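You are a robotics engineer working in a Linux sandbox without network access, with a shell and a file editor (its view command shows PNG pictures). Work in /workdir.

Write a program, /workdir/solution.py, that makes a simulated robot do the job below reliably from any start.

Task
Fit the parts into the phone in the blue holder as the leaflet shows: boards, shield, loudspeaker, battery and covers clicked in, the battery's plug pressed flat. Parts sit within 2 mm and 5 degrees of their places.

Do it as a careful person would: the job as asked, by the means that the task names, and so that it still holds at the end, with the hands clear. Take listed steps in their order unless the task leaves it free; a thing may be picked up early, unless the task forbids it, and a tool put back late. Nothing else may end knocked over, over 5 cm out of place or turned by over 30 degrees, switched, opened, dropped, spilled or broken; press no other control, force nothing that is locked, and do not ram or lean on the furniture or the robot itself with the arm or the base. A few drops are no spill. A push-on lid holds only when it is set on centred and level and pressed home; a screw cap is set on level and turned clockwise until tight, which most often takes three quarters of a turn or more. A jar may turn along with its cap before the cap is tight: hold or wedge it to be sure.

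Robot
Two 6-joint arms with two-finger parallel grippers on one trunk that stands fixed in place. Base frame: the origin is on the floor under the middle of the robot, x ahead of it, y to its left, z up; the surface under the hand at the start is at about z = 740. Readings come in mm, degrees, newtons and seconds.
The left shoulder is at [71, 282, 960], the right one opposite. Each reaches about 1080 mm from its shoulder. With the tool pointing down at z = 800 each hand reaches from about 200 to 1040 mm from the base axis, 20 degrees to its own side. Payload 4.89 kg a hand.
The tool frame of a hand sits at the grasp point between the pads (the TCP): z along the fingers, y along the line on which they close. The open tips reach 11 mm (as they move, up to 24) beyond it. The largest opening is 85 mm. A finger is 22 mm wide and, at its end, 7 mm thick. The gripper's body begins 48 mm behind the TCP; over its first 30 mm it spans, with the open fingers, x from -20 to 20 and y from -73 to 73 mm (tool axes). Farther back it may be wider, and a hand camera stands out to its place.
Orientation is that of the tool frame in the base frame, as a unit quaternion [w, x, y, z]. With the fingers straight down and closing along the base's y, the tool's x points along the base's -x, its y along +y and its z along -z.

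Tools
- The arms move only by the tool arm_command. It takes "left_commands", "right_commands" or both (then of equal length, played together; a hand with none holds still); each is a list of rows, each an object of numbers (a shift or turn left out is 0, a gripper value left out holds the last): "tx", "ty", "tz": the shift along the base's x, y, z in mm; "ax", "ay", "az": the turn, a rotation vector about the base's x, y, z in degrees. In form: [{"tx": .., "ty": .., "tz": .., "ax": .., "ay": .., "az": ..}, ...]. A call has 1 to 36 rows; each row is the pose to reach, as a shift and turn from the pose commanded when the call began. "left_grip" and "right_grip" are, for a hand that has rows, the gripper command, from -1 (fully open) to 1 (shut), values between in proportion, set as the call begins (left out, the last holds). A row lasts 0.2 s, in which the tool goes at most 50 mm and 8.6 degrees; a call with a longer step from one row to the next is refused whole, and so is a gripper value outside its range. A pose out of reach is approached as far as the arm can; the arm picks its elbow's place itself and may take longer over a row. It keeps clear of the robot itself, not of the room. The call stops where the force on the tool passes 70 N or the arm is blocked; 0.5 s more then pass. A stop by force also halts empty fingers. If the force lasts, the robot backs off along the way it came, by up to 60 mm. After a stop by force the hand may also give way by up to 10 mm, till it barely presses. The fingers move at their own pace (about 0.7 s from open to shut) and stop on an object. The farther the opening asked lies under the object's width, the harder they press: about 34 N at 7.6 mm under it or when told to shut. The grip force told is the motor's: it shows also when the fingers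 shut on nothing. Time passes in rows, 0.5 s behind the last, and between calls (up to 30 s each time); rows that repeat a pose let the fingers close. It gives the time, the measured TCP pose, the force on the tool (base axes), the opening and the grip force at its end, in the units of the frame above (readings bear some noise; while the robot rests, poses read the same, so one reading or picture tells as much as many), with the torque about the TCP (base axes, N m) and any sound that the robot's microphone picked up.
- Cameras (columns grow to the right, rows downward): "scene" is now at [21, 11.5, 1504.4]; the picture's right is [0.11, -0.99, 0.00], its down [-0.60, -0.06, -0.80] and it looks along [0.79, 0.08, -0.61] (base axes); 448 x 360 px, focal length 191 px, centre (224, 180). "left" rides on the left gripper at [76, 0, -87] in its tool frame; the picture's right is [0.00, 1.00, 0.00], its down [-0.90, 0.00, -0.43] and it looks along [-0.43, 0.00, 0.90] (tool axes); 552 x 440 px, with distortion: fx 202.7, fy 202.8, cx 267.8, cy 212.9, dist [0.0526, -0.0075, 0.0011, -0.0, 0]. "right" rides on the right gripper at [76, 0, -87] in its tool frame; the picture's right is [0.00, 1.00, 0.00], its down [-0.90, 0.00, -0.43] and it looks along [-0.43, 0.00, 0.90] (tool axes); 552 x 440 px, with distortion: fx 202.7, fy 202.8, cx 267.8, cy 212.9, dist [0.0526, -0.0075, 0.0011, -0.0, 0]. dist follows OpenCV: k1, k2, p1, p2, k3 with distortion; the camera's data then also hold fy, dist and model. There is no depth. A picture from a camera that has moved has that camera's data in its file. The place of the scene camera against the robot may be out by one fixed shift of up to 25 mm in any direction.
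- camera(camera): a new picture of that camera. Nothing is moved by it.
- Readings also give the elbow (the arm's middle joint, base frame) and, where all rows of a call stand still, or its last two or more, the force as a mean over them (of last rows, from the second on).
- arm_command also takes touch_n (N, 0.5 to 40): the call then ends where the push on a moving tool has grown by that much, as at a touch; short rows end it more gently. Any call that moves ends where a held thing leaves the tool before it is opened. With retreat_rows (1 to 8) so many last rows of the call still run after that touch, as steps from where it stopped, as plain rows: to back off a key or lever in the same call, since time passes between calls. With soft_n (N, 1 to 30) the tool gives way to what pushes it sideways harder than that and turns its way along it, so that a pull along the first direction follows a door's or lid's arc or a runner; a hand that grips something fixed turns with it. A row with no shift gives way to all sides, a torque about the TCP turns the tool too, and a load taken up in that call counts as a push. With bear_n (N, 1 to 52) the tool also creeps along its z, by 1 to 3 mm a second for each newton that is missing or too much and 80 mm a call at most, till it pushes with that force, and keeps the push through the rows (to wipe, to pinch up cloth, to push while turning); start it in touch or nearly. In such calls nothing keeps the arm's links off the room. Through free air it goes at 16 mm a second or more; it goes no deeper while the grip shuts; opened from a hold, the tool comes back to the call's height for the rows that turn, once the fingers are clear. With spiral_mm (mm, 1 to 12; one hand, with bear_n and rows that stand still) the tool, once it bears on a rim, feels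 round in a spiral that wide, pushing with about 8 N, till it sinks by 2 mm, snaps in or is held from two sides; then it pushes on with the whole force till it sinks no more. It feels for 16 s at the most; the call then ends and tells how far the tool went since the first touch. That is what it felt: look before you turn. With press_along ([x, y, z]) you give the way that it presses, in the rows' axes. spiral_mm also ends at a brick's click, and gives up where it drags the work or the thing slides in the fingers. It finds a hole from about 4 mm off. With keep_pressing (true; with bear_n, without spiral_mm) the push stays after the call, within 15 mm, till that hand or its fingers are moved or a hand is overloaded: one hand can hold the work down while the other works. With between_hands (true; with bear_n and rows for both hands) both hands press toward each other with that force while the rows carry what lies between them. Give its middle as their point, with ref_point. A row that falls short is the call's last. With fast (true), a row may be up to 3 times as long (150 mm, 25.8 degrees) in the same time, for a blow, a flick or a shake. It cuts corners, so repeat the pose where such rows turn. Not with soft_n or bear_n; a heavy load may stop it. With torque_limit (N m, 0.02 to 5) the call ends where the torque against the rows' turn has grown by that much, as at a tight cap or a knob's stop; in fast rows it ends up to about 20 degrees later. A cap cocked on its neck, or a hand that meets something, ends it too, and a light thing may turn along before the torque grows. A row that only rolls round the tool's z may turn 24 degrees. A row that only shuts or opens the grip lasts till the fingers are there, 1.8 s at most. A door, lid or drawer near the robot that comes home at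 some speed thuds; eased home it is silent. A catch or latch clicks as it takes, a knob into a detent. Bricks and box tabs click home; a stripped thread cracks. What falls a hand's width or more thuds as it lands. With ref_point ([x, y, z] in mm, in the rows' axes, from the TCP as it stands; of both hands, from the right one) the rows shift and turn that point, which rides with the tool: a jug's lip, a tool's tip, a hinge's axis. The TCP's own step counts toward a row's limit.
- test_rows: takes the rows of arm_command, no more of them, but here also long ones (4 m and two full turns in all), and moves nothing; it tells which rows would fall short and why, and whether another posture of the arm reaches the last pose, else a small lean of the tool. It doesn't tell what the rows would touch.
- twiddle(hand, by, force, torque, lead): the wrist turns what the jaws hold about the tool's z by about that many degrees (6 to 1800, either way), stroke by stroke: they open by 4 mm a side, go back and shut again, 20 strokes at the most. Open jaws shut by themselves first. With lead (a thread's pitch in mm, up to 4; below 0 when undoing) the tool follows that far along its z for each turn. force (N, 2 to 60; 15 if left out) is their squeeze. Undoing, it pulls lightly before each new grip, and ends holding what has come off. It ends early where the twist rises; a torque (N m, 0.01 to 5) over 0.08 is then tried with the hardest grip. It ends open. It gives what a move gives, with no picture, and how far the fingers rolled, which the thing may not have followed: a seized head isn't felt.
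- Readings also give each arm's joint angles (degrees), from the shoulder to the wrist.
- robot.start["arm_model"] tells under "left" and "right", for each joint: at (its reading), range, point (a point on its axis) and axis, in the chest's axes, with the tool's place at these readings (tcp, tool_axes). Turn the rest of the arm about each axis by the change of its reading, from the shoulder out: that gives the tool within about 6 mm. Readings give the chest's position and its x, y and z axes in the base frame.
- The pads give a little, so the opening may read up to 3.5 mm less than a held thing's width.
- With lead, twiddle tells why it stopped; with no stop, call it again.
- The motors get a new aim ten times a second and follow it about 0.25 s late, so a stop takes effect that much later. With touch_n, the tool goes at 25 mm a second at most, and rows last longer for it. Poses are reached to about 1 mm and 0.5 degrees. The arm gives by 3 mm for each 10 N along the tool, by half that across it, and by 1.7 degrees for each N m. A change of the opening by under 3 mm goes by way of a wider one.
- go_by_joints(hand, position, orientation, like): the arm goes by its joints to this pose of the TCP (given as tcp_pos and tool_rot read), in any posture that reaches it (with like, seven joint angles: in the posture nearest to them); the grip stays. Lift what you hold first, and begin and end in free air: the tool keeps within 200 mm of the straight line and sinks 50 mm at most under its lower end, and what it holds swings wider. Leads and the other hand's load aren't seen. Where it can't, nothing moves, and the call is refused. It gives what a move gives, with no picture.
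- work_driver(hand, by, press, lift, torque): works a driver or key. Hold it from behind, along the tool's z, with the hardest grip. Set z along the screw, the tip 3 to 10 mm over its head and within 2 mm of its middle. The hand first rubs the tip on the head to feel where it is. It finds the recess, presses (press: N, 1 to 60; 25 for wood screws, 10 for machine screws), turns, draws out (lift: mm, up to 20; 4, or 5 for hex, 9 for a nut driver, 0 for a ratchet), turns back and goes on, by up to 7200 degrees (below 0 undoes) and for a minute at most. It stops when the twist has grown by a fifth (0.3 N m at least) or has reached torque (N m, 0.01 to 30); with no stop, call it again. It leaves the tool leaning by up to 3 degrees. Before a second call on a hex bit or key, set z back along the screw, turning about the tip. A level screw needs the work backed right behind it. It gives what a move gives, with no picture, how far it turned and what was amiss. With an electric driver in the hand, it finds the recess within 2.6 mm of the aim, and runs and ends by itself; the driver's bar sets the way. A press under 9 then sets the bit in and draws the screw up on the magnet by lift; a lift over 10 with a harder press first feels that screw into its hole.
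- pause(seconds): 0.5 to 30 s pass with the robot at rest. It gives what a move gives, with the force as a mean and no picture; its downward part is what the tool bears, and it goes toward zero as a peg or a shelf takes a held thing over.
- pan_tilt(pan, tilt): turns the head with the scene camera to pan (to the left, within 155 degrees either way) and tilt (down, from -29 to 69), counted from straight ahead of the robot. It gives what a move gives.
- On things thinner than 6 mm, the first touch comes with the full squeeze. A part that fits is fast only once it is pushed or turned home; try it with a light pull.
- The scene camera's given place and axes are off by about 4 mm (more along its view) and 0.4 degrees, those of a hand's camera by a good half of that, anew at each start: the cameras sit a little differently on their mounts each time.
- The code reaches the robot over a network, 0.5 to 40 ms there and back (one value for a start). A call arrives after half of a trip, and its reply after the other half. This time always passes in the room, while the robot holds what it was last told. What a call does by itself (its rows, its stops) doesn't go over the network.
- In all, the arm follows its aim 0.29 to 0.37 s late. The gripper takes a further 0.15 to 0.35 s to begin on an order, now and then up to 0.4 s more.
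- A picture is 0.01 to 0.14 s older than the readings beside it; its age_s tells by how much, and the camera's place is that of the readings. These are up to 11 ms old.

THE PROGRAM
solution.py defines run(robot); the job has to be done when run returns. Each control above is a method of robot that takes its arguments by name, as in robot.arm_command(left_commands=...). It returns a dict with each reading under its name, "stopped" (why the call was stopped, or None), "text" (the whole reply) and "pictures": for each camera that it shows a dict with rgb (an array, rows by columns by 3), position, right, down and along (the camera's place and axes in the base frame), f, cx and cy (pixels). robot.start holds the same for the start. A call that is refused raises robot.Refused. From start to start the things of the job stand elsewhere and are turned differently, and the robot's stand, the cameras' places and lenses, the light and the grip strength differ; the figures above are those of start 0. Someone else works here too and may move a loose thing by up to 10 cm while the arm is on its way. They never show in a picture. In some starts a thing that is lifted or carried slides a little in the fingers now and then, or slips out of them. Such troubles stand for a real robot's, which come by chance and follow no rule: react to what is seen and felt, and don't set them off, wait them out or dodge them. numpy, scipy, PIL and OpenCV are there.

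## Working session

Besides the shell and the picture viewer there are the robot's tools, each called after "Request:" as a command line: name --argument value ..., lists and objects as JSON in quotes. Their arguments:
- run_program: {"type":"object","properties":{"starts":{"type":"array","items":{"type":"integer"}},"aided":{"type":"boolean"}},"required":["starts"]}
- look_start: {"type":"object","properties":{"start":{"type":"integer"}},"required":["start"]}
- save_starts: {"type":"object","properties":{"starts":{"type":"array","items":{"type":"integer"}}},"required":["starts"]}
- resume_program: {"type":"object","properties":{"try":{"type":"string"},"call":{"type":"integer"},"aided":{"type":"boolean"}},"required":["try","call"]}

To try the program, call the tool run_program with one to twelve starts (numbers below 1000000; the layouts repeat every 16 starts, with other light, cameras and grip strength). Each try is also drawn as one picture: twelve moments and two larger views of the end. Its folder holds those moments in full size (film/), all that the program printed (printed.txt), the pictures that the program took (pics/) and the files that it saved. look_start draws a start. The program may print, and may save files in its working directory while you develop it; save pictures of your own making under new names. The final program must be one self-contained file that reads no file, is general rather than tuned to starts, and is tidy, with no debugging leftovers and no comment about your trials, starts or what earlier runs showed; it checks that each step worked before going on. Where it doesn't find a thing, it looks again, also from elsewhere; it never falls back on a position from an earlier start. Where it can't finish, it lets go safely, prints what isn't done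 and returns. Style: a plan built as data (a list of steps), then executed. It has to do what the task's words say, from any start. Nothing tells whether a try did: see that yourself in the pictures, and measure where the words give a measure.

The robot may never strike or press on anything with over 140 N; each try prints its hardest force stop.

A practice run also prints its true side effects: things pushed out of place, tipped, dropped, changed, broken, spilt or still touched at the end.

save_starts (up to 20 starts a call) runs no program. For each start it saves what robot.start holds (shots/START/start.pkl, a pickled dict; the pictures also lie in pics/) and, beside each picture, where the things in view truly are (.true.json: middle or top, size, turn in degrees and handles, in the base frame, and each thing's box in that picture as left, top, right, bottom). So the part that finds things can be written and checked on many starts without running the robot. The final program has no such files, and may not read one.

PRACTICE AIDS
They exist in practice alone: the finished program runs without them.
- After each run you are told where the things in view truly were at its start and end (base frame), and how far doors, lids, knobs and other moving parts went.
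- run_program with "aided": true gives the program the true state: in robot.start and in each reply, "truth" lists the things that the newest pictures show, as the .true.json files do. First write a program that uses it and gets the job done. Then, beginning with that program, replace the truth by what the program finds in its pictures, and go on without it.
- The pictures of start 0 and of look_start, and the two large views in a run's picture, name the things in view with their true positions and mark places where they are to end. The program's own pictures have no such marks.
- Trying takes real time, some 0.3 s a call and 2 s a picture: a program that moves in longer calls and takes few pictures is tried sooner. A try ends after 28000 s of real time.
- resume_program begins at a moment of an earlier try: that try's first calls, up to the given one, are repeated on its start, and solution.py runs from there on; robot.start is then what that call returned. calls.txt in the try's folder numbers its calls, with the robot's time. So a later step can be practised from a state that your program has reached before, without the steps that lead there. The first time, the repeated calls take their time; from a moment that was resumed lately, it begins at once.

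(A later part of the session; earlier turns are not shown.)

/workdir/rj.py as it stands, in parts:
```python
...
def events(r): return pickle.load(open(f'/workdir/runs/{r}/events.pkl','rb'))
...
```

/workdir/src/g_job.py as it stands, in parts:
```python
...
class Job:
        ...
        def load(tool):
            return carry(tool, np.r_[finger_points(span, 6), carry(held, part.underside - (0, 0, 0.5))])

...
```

```bash
cd /workdir && cat src/g_job.py
```

```text
# ---------------------------------------------------------------- the job

SURE, LIKELY = 0.22, 0.08       # likenesses
ATTEMPTS = 24
WORK_AREA = (180, 350)          # half its depth and half its width
LOOKOUTS = ((760, 0), (850, -60), (650, 0), (760, 250), (760, -250))
STATIONS = ((-50, -30), (20, 70), (-70, 170), (-60, 290), (40, 210))    # ahead of and beside the phone
CALIBRATION = ((0, 0, 70), (-75, 0, 30), (-25, 22, 35), (25, 0, 30), (75, 0, 30))   # spin, lean, height
ROLL = shift(0, WIDEST / 2, tip_length(WIDEST)) @ turn(x=4) @ shift(0, -WIDEST / 2, -tip_length(WIDEST))

Sighting = namedtuple("Sighting", "likeness stance pose")


def freedoms(part):
    return FLAT if part.period else (0, 1)


class Job:
    def __init__(self, robot):
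        self.hands = [Hand(robot, "left"), Hand(robot, "right")]
        self.hand = None
        self.holder = None      # the pose of the holder and of the phone in it
        self.overview = {}      # each hand's first views of the bench
        self.boards = []
        self.posts = {}         # where each part lay at first
        self.waiting = {}       # the parts that are still there
        self.last_seen = None   # where the part being fitted is thought to be
        self.fitted = []

    def use(self, hand):
        """Makes a hand the one at work, with the other one out of the way."""
        if hand is not self.hand:
            self.hand = None
            next(other for other in self.hands if other is not hand).park()
            hand.move(shift(660, 100 * hand.outward, BENCH_HEIGHT + 190) @ pointing(), step=45, rest=2)
            hand.trim(1)
            self.hand = hand
        return hand

    def hands_for(self, point):
        """Both hands, the one on the side of a point first; over the phone, the one at work."""
        aside = point[1] - self.holder[1, 3]
        return sorted(self.hands, key=lambda hand: -hand.outward * aside - 220 * (hand is self.hand))

    def reach_over(self, site, opening, least_lean=0):
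        """Takes a hand that gets to a site, and tells its pose there."""
        for hand in self.hands_for(site[:3, 3]):
            pose = hand.over(site, opening, least_lean)
            if pose is not None:
                self.use(hand)
                return pose
        raise Trouble("it is out of reach")

    def home(self, part):
        return self.holder @ shift(*part.place)

    def over_holder(self, pose):
        return outside(HOLDER[0], (inv(self.holder) @ pose)[:3, 3]) < 0

    def lies_true(self, part, pose, slack):
        """Whether a part lies well enough to be pressed.

        A pocket squares a part by itself, and touch tells best if one without catches is in.
        """
        seen = inv(self.home(part)) @ pose
        limits = (2, 35, 12) if not part.clicks else (1.4, 5, 8) if part in POCKETED else (1.4, 5, 3.6)
        return np.all((norm(seen[:2, 3]), tilt_of(seen), abs(yaw_of(seen))) < slack * np.array(limits))

    def relief(self, *more):
        return Relief([*self.boards, (self.holder, HOLDER + SHELL + POCKETS),
                       *((pose, (post(part),)) for part, pose in self.posts.items()),
                       *((pose, part.blocks + part.spurs) for part, pose in self.waiting.items()),
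                       *((self.home(part), part.blocks) for part in self.fitted), *more])

    # ------------------------------------------------------------ looking

    def find_phone(self):
        hand = self.use(self.hands[0])
        for x, y in LOOKOUTS:
            view = hand.look_from(hand.towards(shift(x, y, BENCH_HEIGHT + 200), WIDEST, 15))
            for pose, length, width in patches([view], shift(x, y, BENCH_HEIGHT - BENCH), 350,
                                               lambda red, green, blue: (blue > 1.4 * red) & (blue > green)):
                if abs(length - HOLDER[0].length) < 25 and abs(width - HOLDER[0].width) < 25:
                    self.holder = fit([view], HOLDER, pose, scales=(4, 2))[0]
                    return
        raise Trouble("the blue holder is not in sight")

    def calibrate(self, side):
        """Measures the phone, and on it the mount, the sharpness and the colours of a hand's camera."""
        hand = self.use(next(hand for hand in self.hands if hand.side == side))
        middle = self.holder[:3, 3] + (0, 25 * hand.outward, 0)
        site = shift(*middle) @ turn(z=np.degrees(np.arctan2(*(middle - hand.root)[1::-1])) / 2)
        views = [hand.look_from(hand.towards(site @ shift(30, 0, height), WIDEST, lean, spin))
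                 for spin, lean, height in CALIBRATION]
        pose, _ = fit_mount(views, HOLDER, self.holder, FLAT, (4, 2))
        pose, _ = max((fit(views, EMPTY_PHONE, pose @ turn(z=yaw), scales=(2,)) for yaw in (0, 180)),
                      key=lambda found: found[1])
        pose, match = fit_mount(views, EMPTY_PHONE, pose, FLAT, (2, 1))
        if match < 0.8:
            raise Trouble("the holder does not show an empty phone")
        self.holder = moved(pose, gap(pose, self.holder) / 2) if self.overview else pose
        hand.mount, hand.blur = views[0].mount, views[0].blur
        ends = carry(pose, np.hstack([grid((14, 34), 2) + (x, 0, 4) for x in (-60, -48, 64)]))
        hand.cast = np.median(np.vstack([colours[seen] for colours, seen in
                                         (view.sample(ends) for view in views)]), 0) / GREY
        self.overview[hand] = self.survey(hand)

    def survey(self, hand, ahead=0, aside=0):
        self.use(hand)
        sites = [shift(*self.holder[:3, 3]) @ shift(x + ahead, (y + aside) * hand.outward, 100) for x, y in STATIONS]
        return [hand.look_from(hand.towards(site, WIDEST)) for site in sites]

    def plane(self, level):
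        """The middle of the work area, at some height in the phone's axes."""
        return shift(*self.holder[:3, 3]) @ shift(-60, 0, level)

    def candidates(self, part, views, levels):
        """The poses at which a part seems to lie, leaving out those of other parts."""
        others = [self.home(other) for other in self.fitted] + list(self.waiting.values())
        return [pose for score, pose in spot(views, part, [self.plane(level) for level in levels], WORK_AREA, 4, 1.2)
                if score > -0.1 and all(norm(gap(other, pose)[:2]) > 3 for other in others)]

    def find_parts(self):
        views = sum(self.overview.values(), [])
        boards = patches(views, self.plane(BOARD), np.add(WORK_AREA, 50),
                         lambda red, green, blue: (blue > 0.85 * red) & (red > 0.87 * blue) & (green > 0.9 * GREY))
        self.boards = [(pose, (Block(0, 0, length, width, 0, 0, 0),)) for pose, length, width in boards
                       if 150 < width and length < 240]
        for part in PARTS:
            for pose in [pose for pose in self.candidates(part, views, (POST,)) if not self.over_holder(pose)][:1]:
                self.posts[part] = self.waiting[part] = pose

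    def inspect(self, shapes, point, views):
        """Looks closely for any of a part's stances near a point, each time from two more sides."""
        opening, aside = min(WIDEST, shapes[0].body.length + 40), point[1] - self.holder[1, 3]
        site = shift(point[0] - 8, self.holder[1, 3] + np.clip(aside, -310, 310), BENCH_HEIGHT + 40)
        above = self.reach_over(site, opening)
        inward = -np.sign(aside) if abs(aside) > 110 else self.hand.outward
        poses = [self.hand.towards(site @ shift(11, 70 * inward, 5), opening), above]
        if views:
            poses = [self.hand.towards(site @ shift(50, 0, 5), opening, 0, spin) for spin in (0, 80 * inward)]
        views += [self.hand.look_from(pose, opening) for pose in poses]
        return max((self.measure(shape, point, views) for shape in shapes),
                   key=lambda seen: seen.likeness + min(seen.likeness, 0.2) * (seen.stance in PARTS))

    def measure(self, part, point, views):
        relief = self.relief()
        ground = relief.under(point + grid(16, 2))
        heights = np.arange(ground.min(), max(ground.max(), self.holder[2, 3]) + 5, 2.4)
        score, pose = locate(views, part, point, heights)
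        if tilt_of(pose) < 0.1:
            pose = spot(views, part, [self.resting(part, pose, relief)], 4, 1, 0.8)[0][1]
            pose = fit(views, part.blocks, pose, freedoms(part), (1,))[0]
            score = spot(views, part, [pose], 0, 1, 0.8)[0][0]
        yaw = yaw_of(inv(self.holder) @ pose)
        return Sighting(score, part, pose @ turn(z=wrap(yaw, part.period or 1) - yaw))

    def resting(self, part, pose, relief):
        """Brings the pose of a level part to the height of what it most likely lies on."""
        rises = [relief.rise(carry(pose, points)) for points in (part.underside, (0, 0, part.body.base))]
        if norm(gap(pose, self.home(part))[:2]) < 2.5:
            rises.insert(0, gap(pose, self.home(part))[2] + AJAR * part.clicks)
        elif not self.over_holder(pose):
            rises.insert(0, self.holder[2, 3] + POST - pose[2, 3])
        rise = next((rise for rise in rises if -1.3 < rise < 2), min(rises, key=abs))
        return up(pose, rise) if rise > -5 else pose

    def strays(self, part, hand, views):
        """The points at which the bench has changed most, other than by the work done."""
        points = grid(WORK_AREA, 1)
        change = changes(self.overview[hand], views, self.plane(0), points)
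        points = carry(self.plane(0), points)
        for other, pose in [*self.posts.items(), *((other, self.home(other)) for other in self.fitted)]:
            if other not in self.waiting:
                change[outside(other.body, carry(inv(pose), points)) < 5] = 0
        change = cv2.GaussianBlur(change, (0, 0), part.body.width / 4)
        for _ in range(2):
            point = points[np.unravel_index(change.argmax(), change.shape)]
            change[norm(points - point, axis=2) < 1.5 * part.body.width] = 0
            yield point

    def guesses(self, part, troubled):
        """Where to look for a part, where it was last and then all over: point, credit and stances."""
        if self.last_seen is not None:
            yield self.last_seen[:3, 3], 0.15, stances(part) if troubled else (part,)
        first, second = sorted(self.hands, key=lambda hand: hand is not self.hand)
        for hand, ahead, aside in ((first, 0, 0), (first, -50, -40), (second, 0, 0)):
            views = self.survey(hand, ahead, aside)
            if not ahead:
                yield from ((point, 0.05, stances(part)) for point in self.strays(part, hand, views))
            yield from ((pose[:3, 3], 0, (part,)) for pose in self.candidates(part, views, (BENCH, BOARD, 0, DECK)))

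    def find(self, part, doubts):
        """Tells how and where a part lies. Doubts are poses at which the fingers did not find it."""
        best = Sighting(LIKELY, None, None)
        for point, credit, shapes in self.guesses(part, bool(doubts)):
            if all(hand.over(shift(*point), WIDEST) is None for hand in self.hands):
                continue
            views = []
            for again in (False, True):
                score, stance, pose = self.inspect(shapes, point, views)
                misses = sum(norm(gap(pose, doubt)[:2]) < 3 for doubt in doubts)
                seen = Sighting(score + credit - 0.05 * misses, stance, pose)
                if seen.likeness > SURE and (again or stance is part and not misses):
                    return seen
                if seen.likeness < -0.05:
                    break
            best = max(best, seen, key=lambda found: found.likeness)
        if best.pose is None:
            raise Trouble("it is not in sight")
        return best

    # ------------------------------------------------------------ handling

    def pick(self, part, pose, grasp):
        """Takes a part up. Returns its pose in the tool's axes.

        Where it barely fits between the fingers, one comes down first and closes up to it.
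        """
        hand, span = self.use(grasp.hand), grasp.grip.span
        opening, snug = min(WIDEST, span + ROOM), span + ROOM > WIDEST
        target = grasp.tool @ shift(y=2.5) @ ROLL if snug else grasp.tool
        hand.hover(target, opening, (1, 0.7, 1))
        if hand.touch(up(target, -3 * grasp.grounded)):
            if gap(target, hand.pose)[2] > 1.3:
                raise Trouble("the fingers meet something on the way down")
            hand.move(up(hand.aim, 0.7 if snug else -1))
        elif not grasp.grounded:
            hand.settle(target, (1.2, 1.2, 0.4), hop=(0.7, 0.7, 2))
        if snug:
            level = hand.aim @ inv(ROLL) @ shift(y=-4)
            hand.move(level @ ROLL, level @ ROLL, level, step=1.5, rest=2)
        else:
            hand.set_opening(span + 2, rest=2)
        hand.set_opening(span - np.interp(span, (10, 20, 50, 84), (2.5, 4, 5, 8)))
        if not hand.holding or abs(hand.opening - span) > 1:
            hand.set_opening(opening)
            raise Trouble("the fingers did not close on it")
        held = frame((inv(hand.pose) @ pose)[:3, 3] * (1, 0, 1), inv(grasp.grip.tool)[:3, :3])
        hand.move(up(hand.aim, max(10, self.holder[2, 3] + 14 - pose[2, 3])), step=6, rest=2)
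        return self.in_hand(part, held)

    def in_hand(self, part, held):
        """Looks where a part sits along the pads, which centre and square it."""
        view = self.hand.look()
        expected = view.tool @ held
        seen, match = fit([view], part.blocks, expected, (0, 1), (1,))
        if not self.hand.holding:
            raise Trouble("it is not in the fingers")
        if match < 0.5 or norm(gap(expected, seen)) > 1.6:
            return held
        return frame((inv(view.tool) @ seen)[:3, 3] * (1, 0, 1), held[:3, :3])

    def put(self, part, held, grasp):
        """Carries a part low over the clearest ground, and lets it go just over its goal."""
        hand, span = self.hand, grasp.grip.span
        relief = self.relief(*((up(self.home(loose), 1.2), loose.blocks) for loose in self.fitted if not loose.clicks))

        def load(tool):
            return carry(tool, np.r_[finger_points(span, 6), carry(held, part.underside - (0, 0, 0.5))])

        def release_pose(goal):
            return up(goal @ inv(held), relief.rise(load(goal @ inv(held))) + 0.7)

        start, end = (hand.aim @ held)[:3, 3], grasp.goal[:3, 3]
        corners = [end] + list(self.holder[:3, 3] + grid((40, 200), 20).reshape(-1, 3) - (120, 0, 0))
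        corner, highest = relief.way(start, end, corners, part)
        release, self.last_seen = release_pose(grasp.goal), None
        hand.move(*(up(tool, highest + 5 - load(tool)[:, 2].min())
                    for tool in (hand.aim, shift(*corner - end) @ release, release)), step=25, rest=3)
        if not hand.holding:
            raise Trouble("it left the fingers")
        self.last_seen = grasp.goal

        view = hand.look()
        sunk, match = fit([view], part.blocks, view.tool @ held, (2,), (1,))
        if match > 0.5 and gap(view.tool @ held, sunk)[2] < -1:
            held = inv(view.tool) @ sunk
        seen, match = fit([view], HOLDER, self.holder, scales=(1,))
        drift = gap(grasp.goal, seen @ inv(self.holder) @ grasp.goal)
        release = release_pose(moved(grasp.goal, drift / 2) if match > 0.8 and norm(drift) < 1.5 else grasp.goal)
        hand.trim(0.4)
        hand.move(release, step=3, rest=1)
        hand.settle(release, (0.3, 0.3, 0.6))
        hand.set_opening(min(WIDEST, span + 4))
        hand.move(up(hand.aim, 8), step=4)

    def push(self, pose, push):
        """Slides a part along with the shut fingertips."""
        hand = self.use(push.hand)
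        hand.hover(push.tool, 0, (0.5, 0.5, 0.6))
        hand.touch(up(push.tool, -1 * push.grounded))
        height, way = gap(push.tool, hand.aim)[2], gap(push.tool, push.end)[:3]
        if height > 1.3:
            raise Trouble("the fingers do not get down behind it")
        start = hand.aim
        hand.touch(up(push.end, height), force=4)
        self.last_seen = shift(*gap(start, hand.aim)[:3] - 3 * way / norm(way)) @ pose
        back = shift(*-1.5 * way / norm(way)) @ hand.aim
        hand.move(back, back, up(back, 9), step=3)

    def press(self, part):
        """Presses a part that lies at its place down with the shut fingertips. Tells if it is home."""
        middle = self.home(part) @ shift(3 * (part is CHARGING_BOARD), 0, part.top)
        seated = self.reach_over(middle @ turn(z=90), 0, 20)
        hand = self.hand
        hand.hover(seated, 0, (0.8, 0.6, 2))
        if not hand.touch(up(seated, -3)):
            raise Trouble("there is nothing to press")
        for push in (3, 5):
            hand.move(up(hand.aim, -push), step=1, rest=2)
            height = gap(seated, hand.pose)[2]
            if self.clicked() or not part.clicks:
                break
        hand.move(up(seated, 10), step=3)
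        return self.clicked() if part.clicks else -0.9 < height < 0.7

    def clicked(self):
        return any("snap" in hand.sounds for hand in self.hands)

    def let_go(self):
        """Sets down whatever the hand at work holds, and lifts the fingers away."""
        hand = self.hand
        if hand is None:
            return
        if hand.holding:
            hand.touch(up(hand.aim, -40))
            hand.set_opening(min(WIDEST, hand.opening + 6))
        hand.move(up(hand.aim, 10), step=4)

    # ------------------------------------------------------------ the steps

    def fit_part(self, part):
        """Looks where a part lies and does what that calls for, till the part is home."""
        tried, doubts, presses = [], [], 0
        self.last_seen = self.waiting.pop(part, None)
        for hand in self.hands:
            hand.sounds = ""
        for _ in range(ATTEMPTS):
            _, stance, pose = self.find(part, doubts)
            self.last_seen = pose
            if not tried and part in self.posts and norm(gap(pose, self.posts[part])[:3]) < 25:
                self.posts[part] = pose
            slack = (min(1.3, 0.95 + 0.05 * len(tried)), 0.45, 0)[presses]
            presses = presses + 1 if stance is part and self.lies_true(part, pose, slack) else 0
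            try:
                if not presses:
                    self.bring_home(stance, pose, tried)
                elif self.press(part):
                    self.fitted.append(part)
                    return
            except Trouble as trouble:
                print(f"The {part.name}: {trouble}. Looking again.")
                doubts.append(pose)
                self.let_go()
        raise Trouble("it does not go into its place")

    def check_part(self, part):
        """Makes sure that the work beside a part without catches has left it in its place."""
        self.fitted.remove(part)
        self.waiting[part] = self.home(part)
        self.fit_part(part)

    def bring_home(self, part, pose, tried):
        """Moves a part towards its place; an overturned one to the holder's edge, off which it tips over."""
        brink = self.holder @ shift(72, -np.sign(self.holder[0, 1]) * (HOLDER[0].width / 2 + 1), HOLDER[0].face)
        spare = shift(-130) @ up(self.holder, BENCH - part.body.base)
        goal = self.home(part) if part in PARTS else brink @ turn(z=90)
        relief = self.relief((pose, part.spurs))
        move = Planner(part, self.hands_for(pose[:3, 3]), relief, goal, spare, tried).best(pose)
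        tried.append(move.tool)
        if isinstance(move, Push):
            self.push(pose, move)
        else:
            self.put(part, self.pick(part, pose, move), move)

    def press_plug(self):
        """Follows the plug's arc down with the shut fingertips, then feels that it lies flat."""
        def site(angle):
            return self.holder @ shift(-31, 7.5, 7.5) @ turn(y=angle) @ shift(-12) @ turn(y=-angle) @ turn(z=90)

        flat = self.reach_over(site(0), 0, 20)
        arc = [site(angle) @ inv(site(0)) @ flat for angle in range(70, -1, -10)]
        for push in (5, 8, 12):
            self.hand.travel(up(arc[0], 8), 0, rest=4)
            self.hand.move(*arc, up(flat, -push), step=1.2, rest=3)
            height = gap(flat, self.hand.pose)[2]
            self.hand.move(up(flat, 14), step=3)
            if height < 0.2:
                return
        raise Trouble("it does not go flat")

    def clear_hands(self):
        if self.hand is not None:
            self.hand.park()
        self.hand = None


Step = namedtuple("Step", "words action arguments", defaults=[()])


def fitting(*parts):
    return [Step(f"fit the {part.name}", Job.fit_part, (part,)) for part in parts]


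def checking(*parts):
    return [Step(f"check the {part.name}", Job.check_part, (part,)) for part in parts]


PLAN = [
    Step("find the phone", Job.find_phone),
    Step("measure the phone with the left camera", Job.calibrate, ("left",)),
    Step("measure the phone with the right camera", Job.calibrate, ("right",)),
    Step("find the parts", Job.find_parts),
    *fitting(FRONT_CAMERA, EARPIECE, WIDE_CAMERA, MAIN_CAMERA, MAIN_BOARD, SHIELD),
    *checking(FRONT_CAMERA, EARPIECE),
    *fitting(MOTOR, CHARGING_BOARD, LOUDSPEAKER),
    *checking(MOTOR),
    *fitting(ANTENNA_COVER, BATTERY),
    Step("press the battery's plug flat", Job.press_plug),
    *fitting(MAIN_COVER),
    *checking(WIDE_CAMERA, MAIN_CAMERA),
]


def run(robot):
    job = Job(robot)
    for number, step in enumerate(PLAN):
        try:
            step.action(job, *step.arguments)
        except (Trouble, robot.Refused) as trouble:
            print(f"Could not {step.words}: {trouble}.")
            print("Not done: " + "; ".join(left.words for left in PLAN[number:]) + ".")
            break
    else:
        print("All parts are fitted and the plug is flat.")
    try:
        job.let_go()
        job.clear_hands()
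    except (Trouble, robot.Refused) as trouble:
        print(f"Could not take the hand away: {trouble}.")
```

```bash
cd /workdir && cat src/z_debug.py nom.sh ck.py; ls runs | tail -20; ls runs/$(ls runs | tail -1)
```

```text
import pickle, time, traceback
np.set_printoptions(precision=2, suppress=True, linewidth=200)
cv2.setNumThreads(1)
LOG = []; TRUTH = {}; CALLS = []; EVENTS = []; STATE = {}
class Spy:
    def __init__(s, r):
        s.r = r; s.start = r.start; s.Refused = r.Refused; s.n = 0; s.note(r.start); STATE['spy'] = s
    def note(s, rep):
        for t in rep.get('truth') or []: TRUTH[t['name']] = t
    def __getattr__(s, name):
        def call(**k):
            rep = getattr(s.r, name)(**k); s.n += 1; s.note(rep)
            ex = [l.split('; the commanded')[0] for l in rep['text'].split('\n') if not l.startswith(('clock', 'left_', 'right_', 'chest', 'head', 'left joints', 'right joints', 'truth', 'taken')) and 'changed by as much' not in l and 'stops so far' not in l]
            if ex: print('   #', s.n, ex)
            CALLS.append((s.n, name, k, {a: b for a, b in rep.items() if a not in ('pictures', 'truth', 'text')}))
            return rep
        return call
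_look = Hand.look
def look(s):
    v = _look(s)
    LOG.append(dict(n=s.robot.n, side=s.side, png=cv2.imencode('.png', v.rgb.astype(np.uint8))[1], lens=v.lens, dist=v.distortion, tool=v.tool, opening=s.opening, mount=v.mount, blur=v.blur, cast=v.cast,
                    by=[f.name for f in traceback.extract_stack()[:-1] if f.name not in ('look_from', 'wrapped', '<listcomp>')][-3:], truth=dict(TRUTH), notes={}))
    v.notes = LOG[-1]['notes']
    return v
Hand.look = look
def tr(part):
    t = TRUTH.get(part.name)
    return '' if not t else f"T{t['centre']} {t['yaw']} tilt {t['tilt']} {t['foot_top_z']}".replace('.0', '')
def P(pose): return f"{pose[:3, 3].round(1)} {yaw_of(pose):.1f} tilt {tilt_of(pose):.0f}"
def ev(kind, part, text, **k):
    print(f"[{STATE['spy'].n}] {kind} {part.name[:14] if part else ''} {text}"); EVENTS.append(dict(n=STATE['spy'].n, kind=kind, part=part and part.name, truth=part and TRUTH.get(part.name), **k))
def after(cls, name, report):
    inner = getattr(cls, name)
    def wrapped(*a, **k):
        r = inner(*a, **k); report(r, *a, **k); return r
    wrapped.__name__ = name; setattr(cls, name, wrapped)
def OFF(j, part, pose):
    s = inv(j.home(part)) @ pose
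    return np.r_[s[:3, 3], yaw_of(s), tilt_of(s)]
after(Job, 'calibrate', lambda r, j, side: ev('CALIB', None, f"{side} {P(j.holder)} blur {j.hand.blur:.2f} cast {j.hand.cast}", phone=j.holder))
after(Job, 'find_parts', lambda r, j: ev('PARTS', None, f"{len(j.posts)} boards {[(P(p), round(b[0].length), round(b[0].width)) for p, b in j.boards]} wrong {[p.name for p, q in j.posts.items() if p.name in TRUTH and norm(q[:2, 3] - TRUTH[p.name]['centre'][:2]) > 4]}", boards=[(p, [tuple(x) for x in b]) for p, b in j.boards], loose={p.name: q for p, q in j.posts.items()}))
after(Job, 'inspect', lambda r, j, shapes, point, views: ev('SEE', r[1], f"{r[0]:.2f} {'ube'[shapes.index(r[1])]}{len(views)} " + (f"off {OFF(j, r[1], r[2]).round(1)}" if norm(OFF(j, r[1], r[2])[:2]) < 9 else P(r[2])) + f" {tr(r[1])}", score=r[0], pose=r[2], off=OFF(j, r[1], r[2]), point=point, views=len(views), stance=shapes.index(r[1]), shapes=len(shapes)))
after(Job, 'in_hand', lambda r, j, part, held: ev('HELD', part, f"{gap(held, r)[:3]} w {j.hand.opening} F {j.hand.reading('gripper_force')} {tr(part)}", pose=j.hand.pose @ r, d=gap(held, r)[:3]))
after(Job, 'press', lambda r, j, part: ev('PRESS', part, f"{r} {j.hand.sounds}", ok=r))
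after(Job, 'press_plug', lambda r, j: ev('PLUG', None, ''))
def said(r, p, pose):
    t = r.tool
    text = f"{r.hand.side} lean {np.degrees(np.arcsin(-t[2, 0])):.0f} head {wrap(yaw_of(t) + 180):.0f} cost {r.cost:.1f} grounded {r.grounded}"
    if isinstance(r, Push): ev('PUSH', p.part, text + f" way {gap(r.tool, r.end)[:3]}")
    else: ev('GRASP', p.part, text + f" span {r.grip.span} {'home' if norm(gap(p.home, r.goal)[:3]) < 1 else 'spare ' + P(r.goal)}")
after(Planner, 'best', said)
_fit = fit
def fit(views, blocks, pose, free=FLAT, scales=(2, 1)):
    r = _fit(views, blocks, pose, free, scales)
    if free == (2,):
        part = next(q for p in PARTS for q in stances(p) if q.blocks is blocks)
        ev('SUNK', part, f"{gap(pose, r[0])[2]:.2f} match {r[1]:.2f}", d=gap(pose, r[0])[2], match=r[1], pose=pose)
    return r
PLAN = [Step(s.words, getattr(Job, s.action.__name__), s.arguments) for s in PLAN]
_run = run
def run(robot):
    t = time.time()
    try: _run(Spy(robot))
    except Exception: print(traceback.format_exc())
    pickle.dump(LOG, open('log.pkl', 'wb')); pickle.dump(CALLS, open('calls.pkl', 'wb')); pickle.dump(EVENTS, open('events.pkl', 'wb'))
    print('real', round(time.time() - t), 'cpu', round(time.process_time()))
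    print('\n' * 4000)
cd /workdir; grep -a -E "PUSH|spare|Looking again|Could not|PRESS.*False|Trace|out of reach" runs/$1_*/printed.txt | cut -c10-150 | sed 's/.printed.txt//; s/  */ /g; s/. Looking again.//; s/stopped in row.*hand)//'; grep -a -l "All parts" runs/$1_*/printed.txt | wc -l;  grep -a -o "wrong \['.*" runs/$1_*/printed.txt; python3 ck.py $1 | grep -v '\[\]'; date
# last true state of every part in a run, relative to its place
from rj import *
for r in runs(*sys.argv[1:]):
    L=load(r); ph=phone_of(r); T=L[-1]['truth']; out=[]
    for p in PARTS:
        t=T.get(p.name)
        if not t: out.append(p.name+'?'); continue
        d=norm(np.array(t['centre'][:2])-carry(ph,p.place)[:2]); y=abs(wrap(t['yaw']+90,p.period or 1)); z=t['foot_top_z'][0]-750-p.place[2]-p.body.base
        if d>1.5 or y>2 or t['tilt']>1 or abs(z)>(1.6 if p in (SHIELD,MAIN_COVER) else .6): out.append(f"{p.name} d{d:.1f} y{y:.0f} t{t['tilt']} z{z:.1f}")
    print(r,out)
022_start62
022_start63
023_start16
023_start19
023_start21
023_start26
023_start29
023_start31
024_start65
024_start66
024_start67
024_start68
024_start69
024_start70
024_start71
024_start72
024_start73
024_start74
024_start76
024_start85
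calls.pkl
calls.txt
events.pkl
film
film.png
log.pkl
pics
printed.txt
solution.py
```

Request:
run_program --starts '[18,19,26,16,17,20]' --aided true

```text
start 18: the program ran to its end; ended at 1166 s after 679 calls; force stops 0; side effects: none; picture: runs/025_start18/film.png
truly, at the start (base frame, mm): main camera middle [669.0, 146.0, 755.0], turned -58.0 degrees; wide camera middle [695.0, 229.0, 755.0], turned -72.0 degrees; front camera middle [695.0, 95.0, 754.0], turned -60.0 degrees; earpiece middle [641.0, 202.0, 754.0], turned -69.0 degrees; vibration motor middle [809.0, 161.0, 754.0], turned -64.0 degrees; main board middle [721.0, 177.0, 754.0], turned -61.0 degrees; copper shield can middle [748.0, 121.0, 752.0], turned -68.0 degrees; charging board middle [825.0, -257.0, 754.0], turned -73.0 degrees; loudspeaker box middle [814.0, -204.0, 754.0], turned -84.0 degrees; yellow-edged phone battery middle [724.0, -261.0, 754.0], turned -76.0 degrees; main board cover middle [774.0, 232.0, 752.0], turned -67.0 degrees; white antenna cover middle [838.0, -314.0, 752.0], turned -74.0 degrees; steel heater tube middle [695.0, 355.0, 789.0], turned -90.0 degrees; new heater middle [755.0, 355.0, 782.0], turned -90.0 degrees; burnt heater middle [815.0, 355.0, 782.0], turned -90.0 degrees; knurled ring nut middle [620.0, 365.0, 747.0], turned -90.0 degrees
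truly, at the end (base frame, mm): 
truly, parts that move: battery ribbon plug turns from 0 (shut) to 70 (open) degrees: 45 at the start, 45 to 45 on the way, 45 at the end

start 19: the program ran to its end; ended at 1568 s after 914 calls; force stops 0; side effects: none; picture: runs/025_start19/film.png
truly, at the start (base frame, mm): main camera middle [753.0, 135.0, 755.0], turned -83.0 degrees; wide camera middle [812.0, 198.0, 755.0], turned -97.0 degrees; earpiece middle [752.0, 196.0, 754.0], turned -94.0 degrees; main board middle [813.0, 140.0, 754.0], turned -86.0 degrees; copper shield can middle [815.0, 78.0, 752.0], turned -93.0 degrees; charging board middle [971.0, -359.0, 754.0], turned -85.0 degrees; loudspeaker box middle [971.0, -304.0, 754.0], turned -96.0 degrees; yellow-edged phone battery middle [871.0, -340.0, 754.0], turned -88.0 degrees; main board cover middle [885.0, 168.0, 752.0], turned -92.0 degrees; white antenna cover middle [970.0, -417.0, 752.0], turned -86.0 degrees; knurled ring nut middle [770.0, 315.0, 747.0], turned -90.0 degrees; steel heater tube middle [845.0, 305.0, 789.0], turned -90.0 degrees; small parts board middle [825.0, 136.0, 746.0], turned -89.0 degrees
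truly, at the end (base frame, mm): main camera middle [853.0, -55.0, 743.0], turned -34.0 degrees; wide camera middle [857.0, -71.0, 743.0], turned -88.0 degrees; front camera middle [861.0, -171.0, 744.0], turned 0.0 degrees; earpiece middle [859.0, -130.0, 743.0], turned 9.0 degrees; vibration motor middle [914.0, -78.0, 755.0], turned -43.0 degrees; main board middle [813.0, 140.0, 754.0], turned -86.0 degrees; copper shield can middle [815.0, 78.0, 752.0], turned -93.0 degrees; loudspeaker box middle [971.0, -304.0, 754.0], turned -96.0 degrees; yellow-edged phone battery middle [871.0, -340.0, 754.0], turned -88.0 degrees; main board cover middle [885.0, 168.0, 752.0], turned -92.0 degrees; white antenna cover middle [970.0, -417.0, 752.0], turned -86.0 degrees; knurled ring nut middle [770.0, 315.0, 747.0], turned -90.0 degrees; steel heater tube middle [845.0, 305.0, 789.0], turned -90.0 degrees
truly, parts that move: battery ribbon plug turns from 0 (shut) to 70 (open) degrees: 45 at the start, 45 to 45 on the way, 45 at the end

start 26: the program ran to its end; ended at 930 s after 538 calls; force stops 0; side effects: none; picture: runs/025_start26/film.png
truly, at the start (base frame, mm): main camera middle [769.0, 143.0, 755.0], turned -86.0 degrees; wide camera middle [831.0, 203.0, 755.0], turned -100.0 degrees; front camera middle [768.0, 85.0, 754.0], turned -88.0 degrees; earpiece middle [771.0, 205.0, 754.0], turned -97.0 degrees; main board middle [829.0, 145.0, 754.0], turned -89.0 degrees; copper shield can middle [828.0, 83.0, 752.0], turned -96.0 degrees; charging board middle [861.0, -338.0, 754.0], turned -74.0 degrees; loudspeaker box middle [850.0, -284.0, 754.0], turned -85.0 degrees; yellow-edged phone battery middle [759.0, -339.0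, 754.0], turned -77.0 degrees; main board cover middle [902.0, 169.0, 752.0], turned -95.0 degrees; white antenna cover middle [872.0, -395.0, 752.0], turned -75.0 degrees; knurled ring nut middle [720.0, 315.0, 747.0], turned -90.0 degrees; steel heater tube middle [795.0, 305.0, 789.0], turned -90.0 degrees; battery parts board middle [816.0, -347.0, 746.0], turned -79.0 degrees; small parts board middle [841.0, 141.0, 746.0], turned -92.0 degrees; new heater middle [855.0, 305.0, 782.0], turned -90.0 degrees
truly, at the end (base frame, mm): wide camera middle [769.0, -132.0, 743.0], turned -129.0 degrees; earpiece middle [810.0, -136.0, 743.0], turned -8.0 degrees; vibration motor middle [809.0, -28.0, 745.0], turned 33.0 degrees; main board middle [780.0, 100.0, 762.0], turned -101.0 degrees; copper shield can middle [777.0, 36.0, 765.0], turned -105.0 degrees; charging board middle [861.0, -338.0, 754.0], turned -74.0 degrees; yellow-edged phone battery middle [759.0, -339.0, 754.0], turned -77.0 degrees; main board cover middle [853.0, 107.0, 758.0], turned -108.0 degrees; white antenna cover middle [872.0, -395.0, 752.0], turned -75.0 degrees; knurled ring nut middle [720.0, 315.0, 747.0], turned -90.0 degrees; steel heater tube middle [795.0, 305.0, 789.0], turned -90.0 degrees; battery parts board middle [816.0, -347.0, 746.0], turned -79.0 degrees; new heater middle [855.0, 305.0, 782.0], turned -90.0 degrees; heater stand middle [855.0, 305.0, 753.0], turned -90.0 degrees; red scrap tray middle [865.0, 625.0, 754.0], turned -87.0 degrees; burnt heater middle [915.0, 305.0, 782.0], turned -90.0 degrees
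truly, parts that move: battery ribbon plug turns from 0 (shut) to 70 (open) degrees: 45 at the start, 45 to 45 on the way, 45 at the end

start 16: the program ran to its end; ended at 1869 s after 1092 calls; force stops 0; side effects: none; picture: runs/025_start16/film.png
truly, at the start (base frame, mm): main camera middle [699.0, 189.0, 755.0], turned -93.0 degrees; wide camera middle [768.0, 240.0, 755.0], turned -107.0 degrees; front camera middle [690.0, 131.0, 754.0], turned -95.0 degrees; earpiece middle [709.0, 250.0, 754.0], turned -104.0 degrees; main board middle [759.0, 183.0, 754.0], turned -96.0 degrees; copper shield can middle [749.0, 122.0, 752.0], turned -103.0 degrees; charging board middle [870.0, -320.0, 754.0], turned -98.0 degrees; loudspeaker box middle [883.0, -267.0, 754.0], turned -109.0 degrees; yellow-edged phone battery middle [777.0, -280.0, 754.0], turned -101.0 degrees; main board cover middle [834.0, 197.0, 752.0], turned -102.0 degrees; white antenna cover middle [857.0, -377.0, 752.0], turned -99.0 degrees; knurled ring nut middle [670.0, 365.0, 747.0], turned -90.0 degrees; steel heater tube middle [745.0, 355.0, 789.0], turned -90.0 degrees; new heater middle [805.0, 355.0, 782.0], turned -90.0 degrees; heater stand middle [805.0, 355.0, 753.0], turned -90.0 degrees; small parts board middle [770.0, 177.0, 746.0], turned -99.0 degrees
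truly, at the end (base frame, mm): main camera middle [816.0, -44.0, 756.0], turned -90.0 degrees; wide camera middle [819.0, -63.0, 759.0], turned 179.0 degrees; front camera middle [815.0, -87.0, 755.0], turned 93.0 degrees; earpiece middle [678.0, -18.0, 742.0], turned -21.0 degrees; vibration motor middle [667.0, -97.0, 742.0], turned 17.0 degrees; main board middle [759.0, 183.0, 754.0], turned -96.0 degrees; copper shield can middle [749.0, 122.0, 752.0], turned -103.0 degrees; charging board middle [870.0, -320.0, 754.0], turned -98.0 degrees; loudspeaker box middle [883.0, -267.0, 754.0], turned -109.0 degrees; yellow-edged phone battery middle [777.0, -280.0, 754.0], turned -101.0 degrees; main board cover middle [834.0, 197.0, 752.0], turned -102.0 degrees; white antenna cover middle [857.0, -377.0, 752.0], turned -99.0 degrees; knurled ring nut middle [670.0, 365.0, 747.0], turned -90.0 degrees; steel heater tube middle [745.0, 355.0, 789.0], turned -90.0 degrees; heater stand middle [805.0, 355.0, 753.0], turned -90.0 degrees; battery parts board middle [826.0, -310.0, 746.0], turned -103.0 degrees
truly, parts that move: battery ribbon plug turns from 0 (shut) to 70 (open) degrees: 45 at the start, 45 to 45 on the way, 45 at the end

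start 17: the program ran to its end; ended at 1026 s after 595 calls; force stops 0; side effects: none; picture: runs/025_start17/film.png
truly, at the start (base frame, mm): main camera middle [735.0, 256.0, 755.0], turned -79.0 degrees; wide camera middle [789.0, 324.0, 755.0], turned -93.0 degrees; earpiece middle [729.0, 318.0, 754.0], turned -90.0 degrees; main board middle [795.0, 266.0, 754.0], turned -82.0 degrees; copper shield can middle [801.0, 204.0, 752.0], turned -89.0 degrees; charging board middle [822.0, -160.0, 754.0], turned -92.0 degrees; loudspeaker box middle [828.0, -106.0, 754.0], turned -103.0 degrees; yellow-edged phone battery middle [724.0, -131.0, 754.0], turned -95.0 degrees; main board cover middle [864.0, 299.0, 752.0], turned -88.0 degrees; white antenna cover middle [815.0, -218.0, 752.0], turned -93.0 degrees; knurled ring nut middle [720.0, 465.0, 747.0], turned -90.0 degrees; steel heater tube middle [795.0, 455.0, 789.0], turned -90.0 degrees; small parts board middle [807.0, 263.0, 746.0], turned -85.0 degrees; battery parts board middle [777.0, -155.0, 746.0], turned -97.0 degrees; new heater middle [855.0, 455.0, 782.0], turned -90.0 degrees; heater stand middle [855.0, 455.0, 753.0], turned -90.0 degrees
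truly, at the end (base frame, mm): 
truly, parts that move: battery ribbon plug turns from 0 (shut) to 70 (open) degrees: 45 at the start, 45 to 45 on the way, 45 at the end

start 20: the program ran to its end; ended at 351 s after 187 calls; force stops 0; side effects: none; picture: runs/025_start20/film.png
truly, at the start (base frame, mm): main camera middle [729.0, 196.0, 755.0], turned -92.0 degrees; wide camera middle [796.0, 249.0, 755.0], turned -106.0 degrees; earpiece middle [737.0, 257.0, 754.0], turned -103.0 degrees; main board middle [789.0, 191.0, 754.0], turned -95.0 degrees; copper shield can middle [780.0, 130.0, 752.0], turned -102.0 degrees; charging board middle [906.0, -270.0, 754.0], turned -78.0 degrees; loudspeaker box middle [899.0, -215.0, 754.0], turned -89.0 degrees; yellow-edged phone battery middle [804.0, -265.0, 754.0], turned -81.0 degrees; main board cover middle [863.0, 207.0, 752.0], turned -101.0 degrees; white antenna cover middle [913.0, -327.0, 752.0], turned -79.0 degrees; knurled ring nut middle [720.0, 365.0, 747.0], turned -90.0 degrees; battery parts board middle [861.0, -276.0, 746.0], turned -83.0 degrees; steel heater tube middle [795.0, 355.0, 789.0], turned -90.0 degrees; empty phone frame middle [865.0, -50.0, 754.0], turned -90.0 degrees
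truly, at the end (base frame, mm): main camera middle [729.0, 196.0, 755.0], turned -92.0 degrees; wide camera middle [796.0, 249.0, 755.0], turned -106.0 degrees; front camera middle [765.0, 35.0, 742.0], turned 76.0 degrees; earpiece middle [737.0, 257.0, 754.0], turned -103.0 degrees; vibration motor middle [853.0, 128.0, 754.0], turned -98.0 degrees; main board middle [789.0, 191.0, 754.0], turned -95.0 degrees; copper shield can middle [780.0, 130.0, 752.0], turned -102.0 degrees; charging board middle [906.0, -270.0, 754.0], turned -78.0 degrees; loudspeaker box middle [899.0, -215.0, 754.0], turned -89.0 degrees; yellow-edged phone battery middle [804.0, -265.0, 754.0], turned -81.0 degrees; main board cover middle [863.0, 207.0, 752.0], turned -101.0 degrees; white antenna cover middle [913.0, -327.0, 752.0], turned -79.0 degrees; knurled ring nut middle [720.0, 365.0, 747.0], turned -90.0 degrees; steel heater tube middle [795.0, 355.0, 789.0], turned -90.0 degrees; new heater middle [855.0, 355.0, 782.0], turned -90.0 degrees; heater stand middle [855.0, 355.0, 753.0], turned -90.0 degrees
truly, parts that move: battery ribbon plug turns from 0 (shut) to 70 (open) degrees: 45 at the start, 45 to 45 on the way, 45 at the end
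```

```bash
cd /workdir && cat > d38.py <<'E'
import pickle,glob,collections,numpy as np
R=collections.defaultdict(list)
for f in sorted(glob.glob('runs/025_*/events.pkl')):
    for e in pickle.load(open(f,'rb')):
        if e['kind']=='TURN': R[tuple(e['how'])].append((e['part'][:2],e['to']))
        if e['kind']=='STUCK': print(f,e['part'],e['truth']['centre'],e['truth']['tilt'])
for k in sorted(R): print(k,' '.join(a+':'+b for a,b in sorted(R[k])))
E
python3 d38.py; for s in 20 26; do echo == $s; grep -a -v '^$' runs/025_start$s/printed.txt | tail -14 | cut -c1-200; done
```

```text
runs/025_start16/events.pkl earpiece [680.0, -18.0, 742.0] 0
runs/025_start16/events.pkl vibration motor [667.0, -97.0, 742.0] 0
runs/025_start17/events.pkl front camera [727.0, 117.0, 742.0] 176
runs/025_start17/events.pkl earpiece [730.0, 82.0, 742.0] 0
runs/025_start17/events.pkl wide camera [741.0, 87.0, 745.0] 90
runs/025_start17/events.pkl main camera [735.0, 256.0, 755.0] 0
runs/025_start17/events.pkl vibration motor [733.0, -3.0, 742.0] 0
runs/025_start18/events.pkl front camera [712.0, -120.0, 757.0] 30
runs/025_start18/events.pkl earpiece [712.0, -86.0, 774.0] 30
runs/025_start18/events.pkl wide camera [711.0, -50.0, 767.0] 0
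runs/025_start18/events.pkl main camera [704.0, -14.0, 743.0] 0
runs/025_start18/events.pkl vibration motor [709.0, 20.0, 745.0] 90
runs/025_start19/events.pkl front camera [861.0, -171.0, 744.0] 90
runs/025_start19/events.pkl earpiece [859.0, -130.0, 743.0] 90
runs/025_start19/events.pkl wide camera [860.0, -68.0, 745.0] 90
runs/025_start19/events.pkl main camera [853.0, -50.0, 743.0] 180
runs/025_start26/events.pkl front camera [807.0, -149.0, 742.0] 180
runs/025_start26/events.pkl earpiece [771.0, 205.0, 754.0] 0
runs/025_start26/events.pkl wide camera [831.0, 203.0, 755.0] 0
runs/025_start26/events.pkl main camera [769.0, 143.0, 755.0] 0
runs/025_start26/events.pkl vibration motor [900.0, 89.0, 754.0] 0
('b', 'lean', -66, 0) fr:e fr:e
('b', 'lean', -58, 0) fr:b fr:b
('b', 'lean', -45, 0) fr:e fr:e fr:e fr:u
('b', 'ledge', 0, 1) ma:b ma:b vi:u vi:u
('b', 'ledge', 0, 2.2) ma:u
('b', 'ledge', 30, -0.7) vi:u
('b', 'ledge', 45, -1) ma:b ma:b
('b', 'spare', 0, 0) fr:b
('e', 'lean', np.int64(-32), 0) fr:e fr:e ma:b ma:b ma:u
('e', 'lean', np.int64(32), 0) fr:b fr:b fr:e ma:b ma:e ma:e ma:e ma:u ma:u wi:e wi:e wi:e wi:e wi:e wi:e wi:e wi:u
('e', 'ledge', 0, 1) ma:e
('e', 'ledge', 30, -0.7) ma:e
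('e', 'ledge', 30, 0.5) ma:b
('e', 'ledge', 45, -1) fr:b
('e', 'spare', 0, 0) fr:b fr:b fr:e
('u', 'lean', -45, 0) fr:b fr:b fr:e wi:u wi:u
('u', 'ledge', 0, 1) ea:e ma:b ma:u ma:u vi:b vi:u wi:u wi:u wi:u wi:u wi:u
('u', 'ledge', 0, 2.2) vi:b wi:u
('u', 'ledge', 30, -0.7) ma:e ma:u vi:e vi:u
('u', 'ledge', 30, 0.5) ea:u ea:u fr:e fr:e fr:u ma:u vi:b vi:u wi:e
('u', 'ledge', 45, -1) vi:u
('u', 'spare', 0, 0) ea:u ea:u ea:u ea:u ea:u ea:u
== 20
[139] SEE front camera 0.52 u2 [728.6  17.7 740. ] -85.3 tilt 0 T[729, 18, 742] -176 tilt 180 [740, 744]
[148] HELD front camera [ 0.1   0.   -0.09] w 8.3 F 8.7 T[730, 17, 765] -177 tilt 178 [763, 767]
   # 150 ['left hand out of reach, approached as far as the arm can: row 14 (row 14: joint 3 at its end (1 is at the shoulder); short by 2.0 mm and 3.0 degrees)']
trouble a pose was out of reach
[159] SEE front camera 0.44 u2 [736.8  20.6 739.8] -68.5 tilt 29 T[737, 17, 744] 10 tilt 90 [740, 748]
trouble the fingers did not close on it
[174] SEE front camera 0.27 u2 [736.8  14.4 740. ] -66.6 tilt 0 T[737, 14, 742] 22 tilt 0 [740, 744]
[182] HELD front camera [-0.23 -0.    0.21] w 8.6 F 8.6 T[739, 15, 766] 22 tilt 0 [764, 768]
   # 184 ['left hand out of reach, approached as far as the arm can: row 16 (row 16: joint 3 at its end (1 is at the shoulder); short by 3.0 mm and 4.0 degrees)']
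trouble a pose was out of reach
   # 185 ['stopped in row 21 (left hand): the held thing left the tool']
Could not turn: stopped in row 21 (left hand): the held thing left the tool.
Not done: turn.
real 439 cpu 28
== 26
[487] SEE vibration moto -0.25 u2 [886.2  96.2 757.2] -101.3 tilt 53 T[900, 89, 754] -92 tilt 0 [752, 756]
[487] PUSH vibration moto left lean 0 head 79 cost 2.5 grounded False way [-1.47 -7.35  0.  ]
[498] SEE vibration moto -0.20 u2 [892.1  90.9 751.5] -94.6 tilt 23 T[900, 89, 754] -92 tilt 0 [752, 756]
[498] GRASP vibration moto left lean -0 head -33 cost 2.3 grounded True span 10 home
trouble the fingers meet something on the way down
[508] SEE vibration moto -0.23 u2 [891.1  92.6 747.7] -101.7 tilt 48 T[900, 89, 754] -92 tilt 0 [752, 756]
[508] PUSH vibration moto left lean 0 head -12 cost 2.9 grounded True way [ -2.43 -11.75   0.  ]
[519] SEE vibration moto -0.29 u2 [881.4  86.  761.8] -103.6 tilt 54 T[900, 89, 754] -92 tilt 0 [752, 756]
[519] PUSH vibration moto left lean 0 head -14 cost -2.6 grounded False way [ 7.29 -1.77  0.  ]
[529] SEE vibration moto -0.24 u2 [883.   98.9 764.6] -101.9 tilt 52 T[900, 89, 754] -92 tilt 0 [752, 756]
[529] PUSH vibration moto left lean 0 head -12 cost -2.4 grounded False way [ 7.34 -1.55  0.  ]
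[536] STUCK vibration moto T[900, 89, 754] -92 tilt 0 [752, 756]
All parts are fitted and the plug is flat.
real 1052 cpu 73
```

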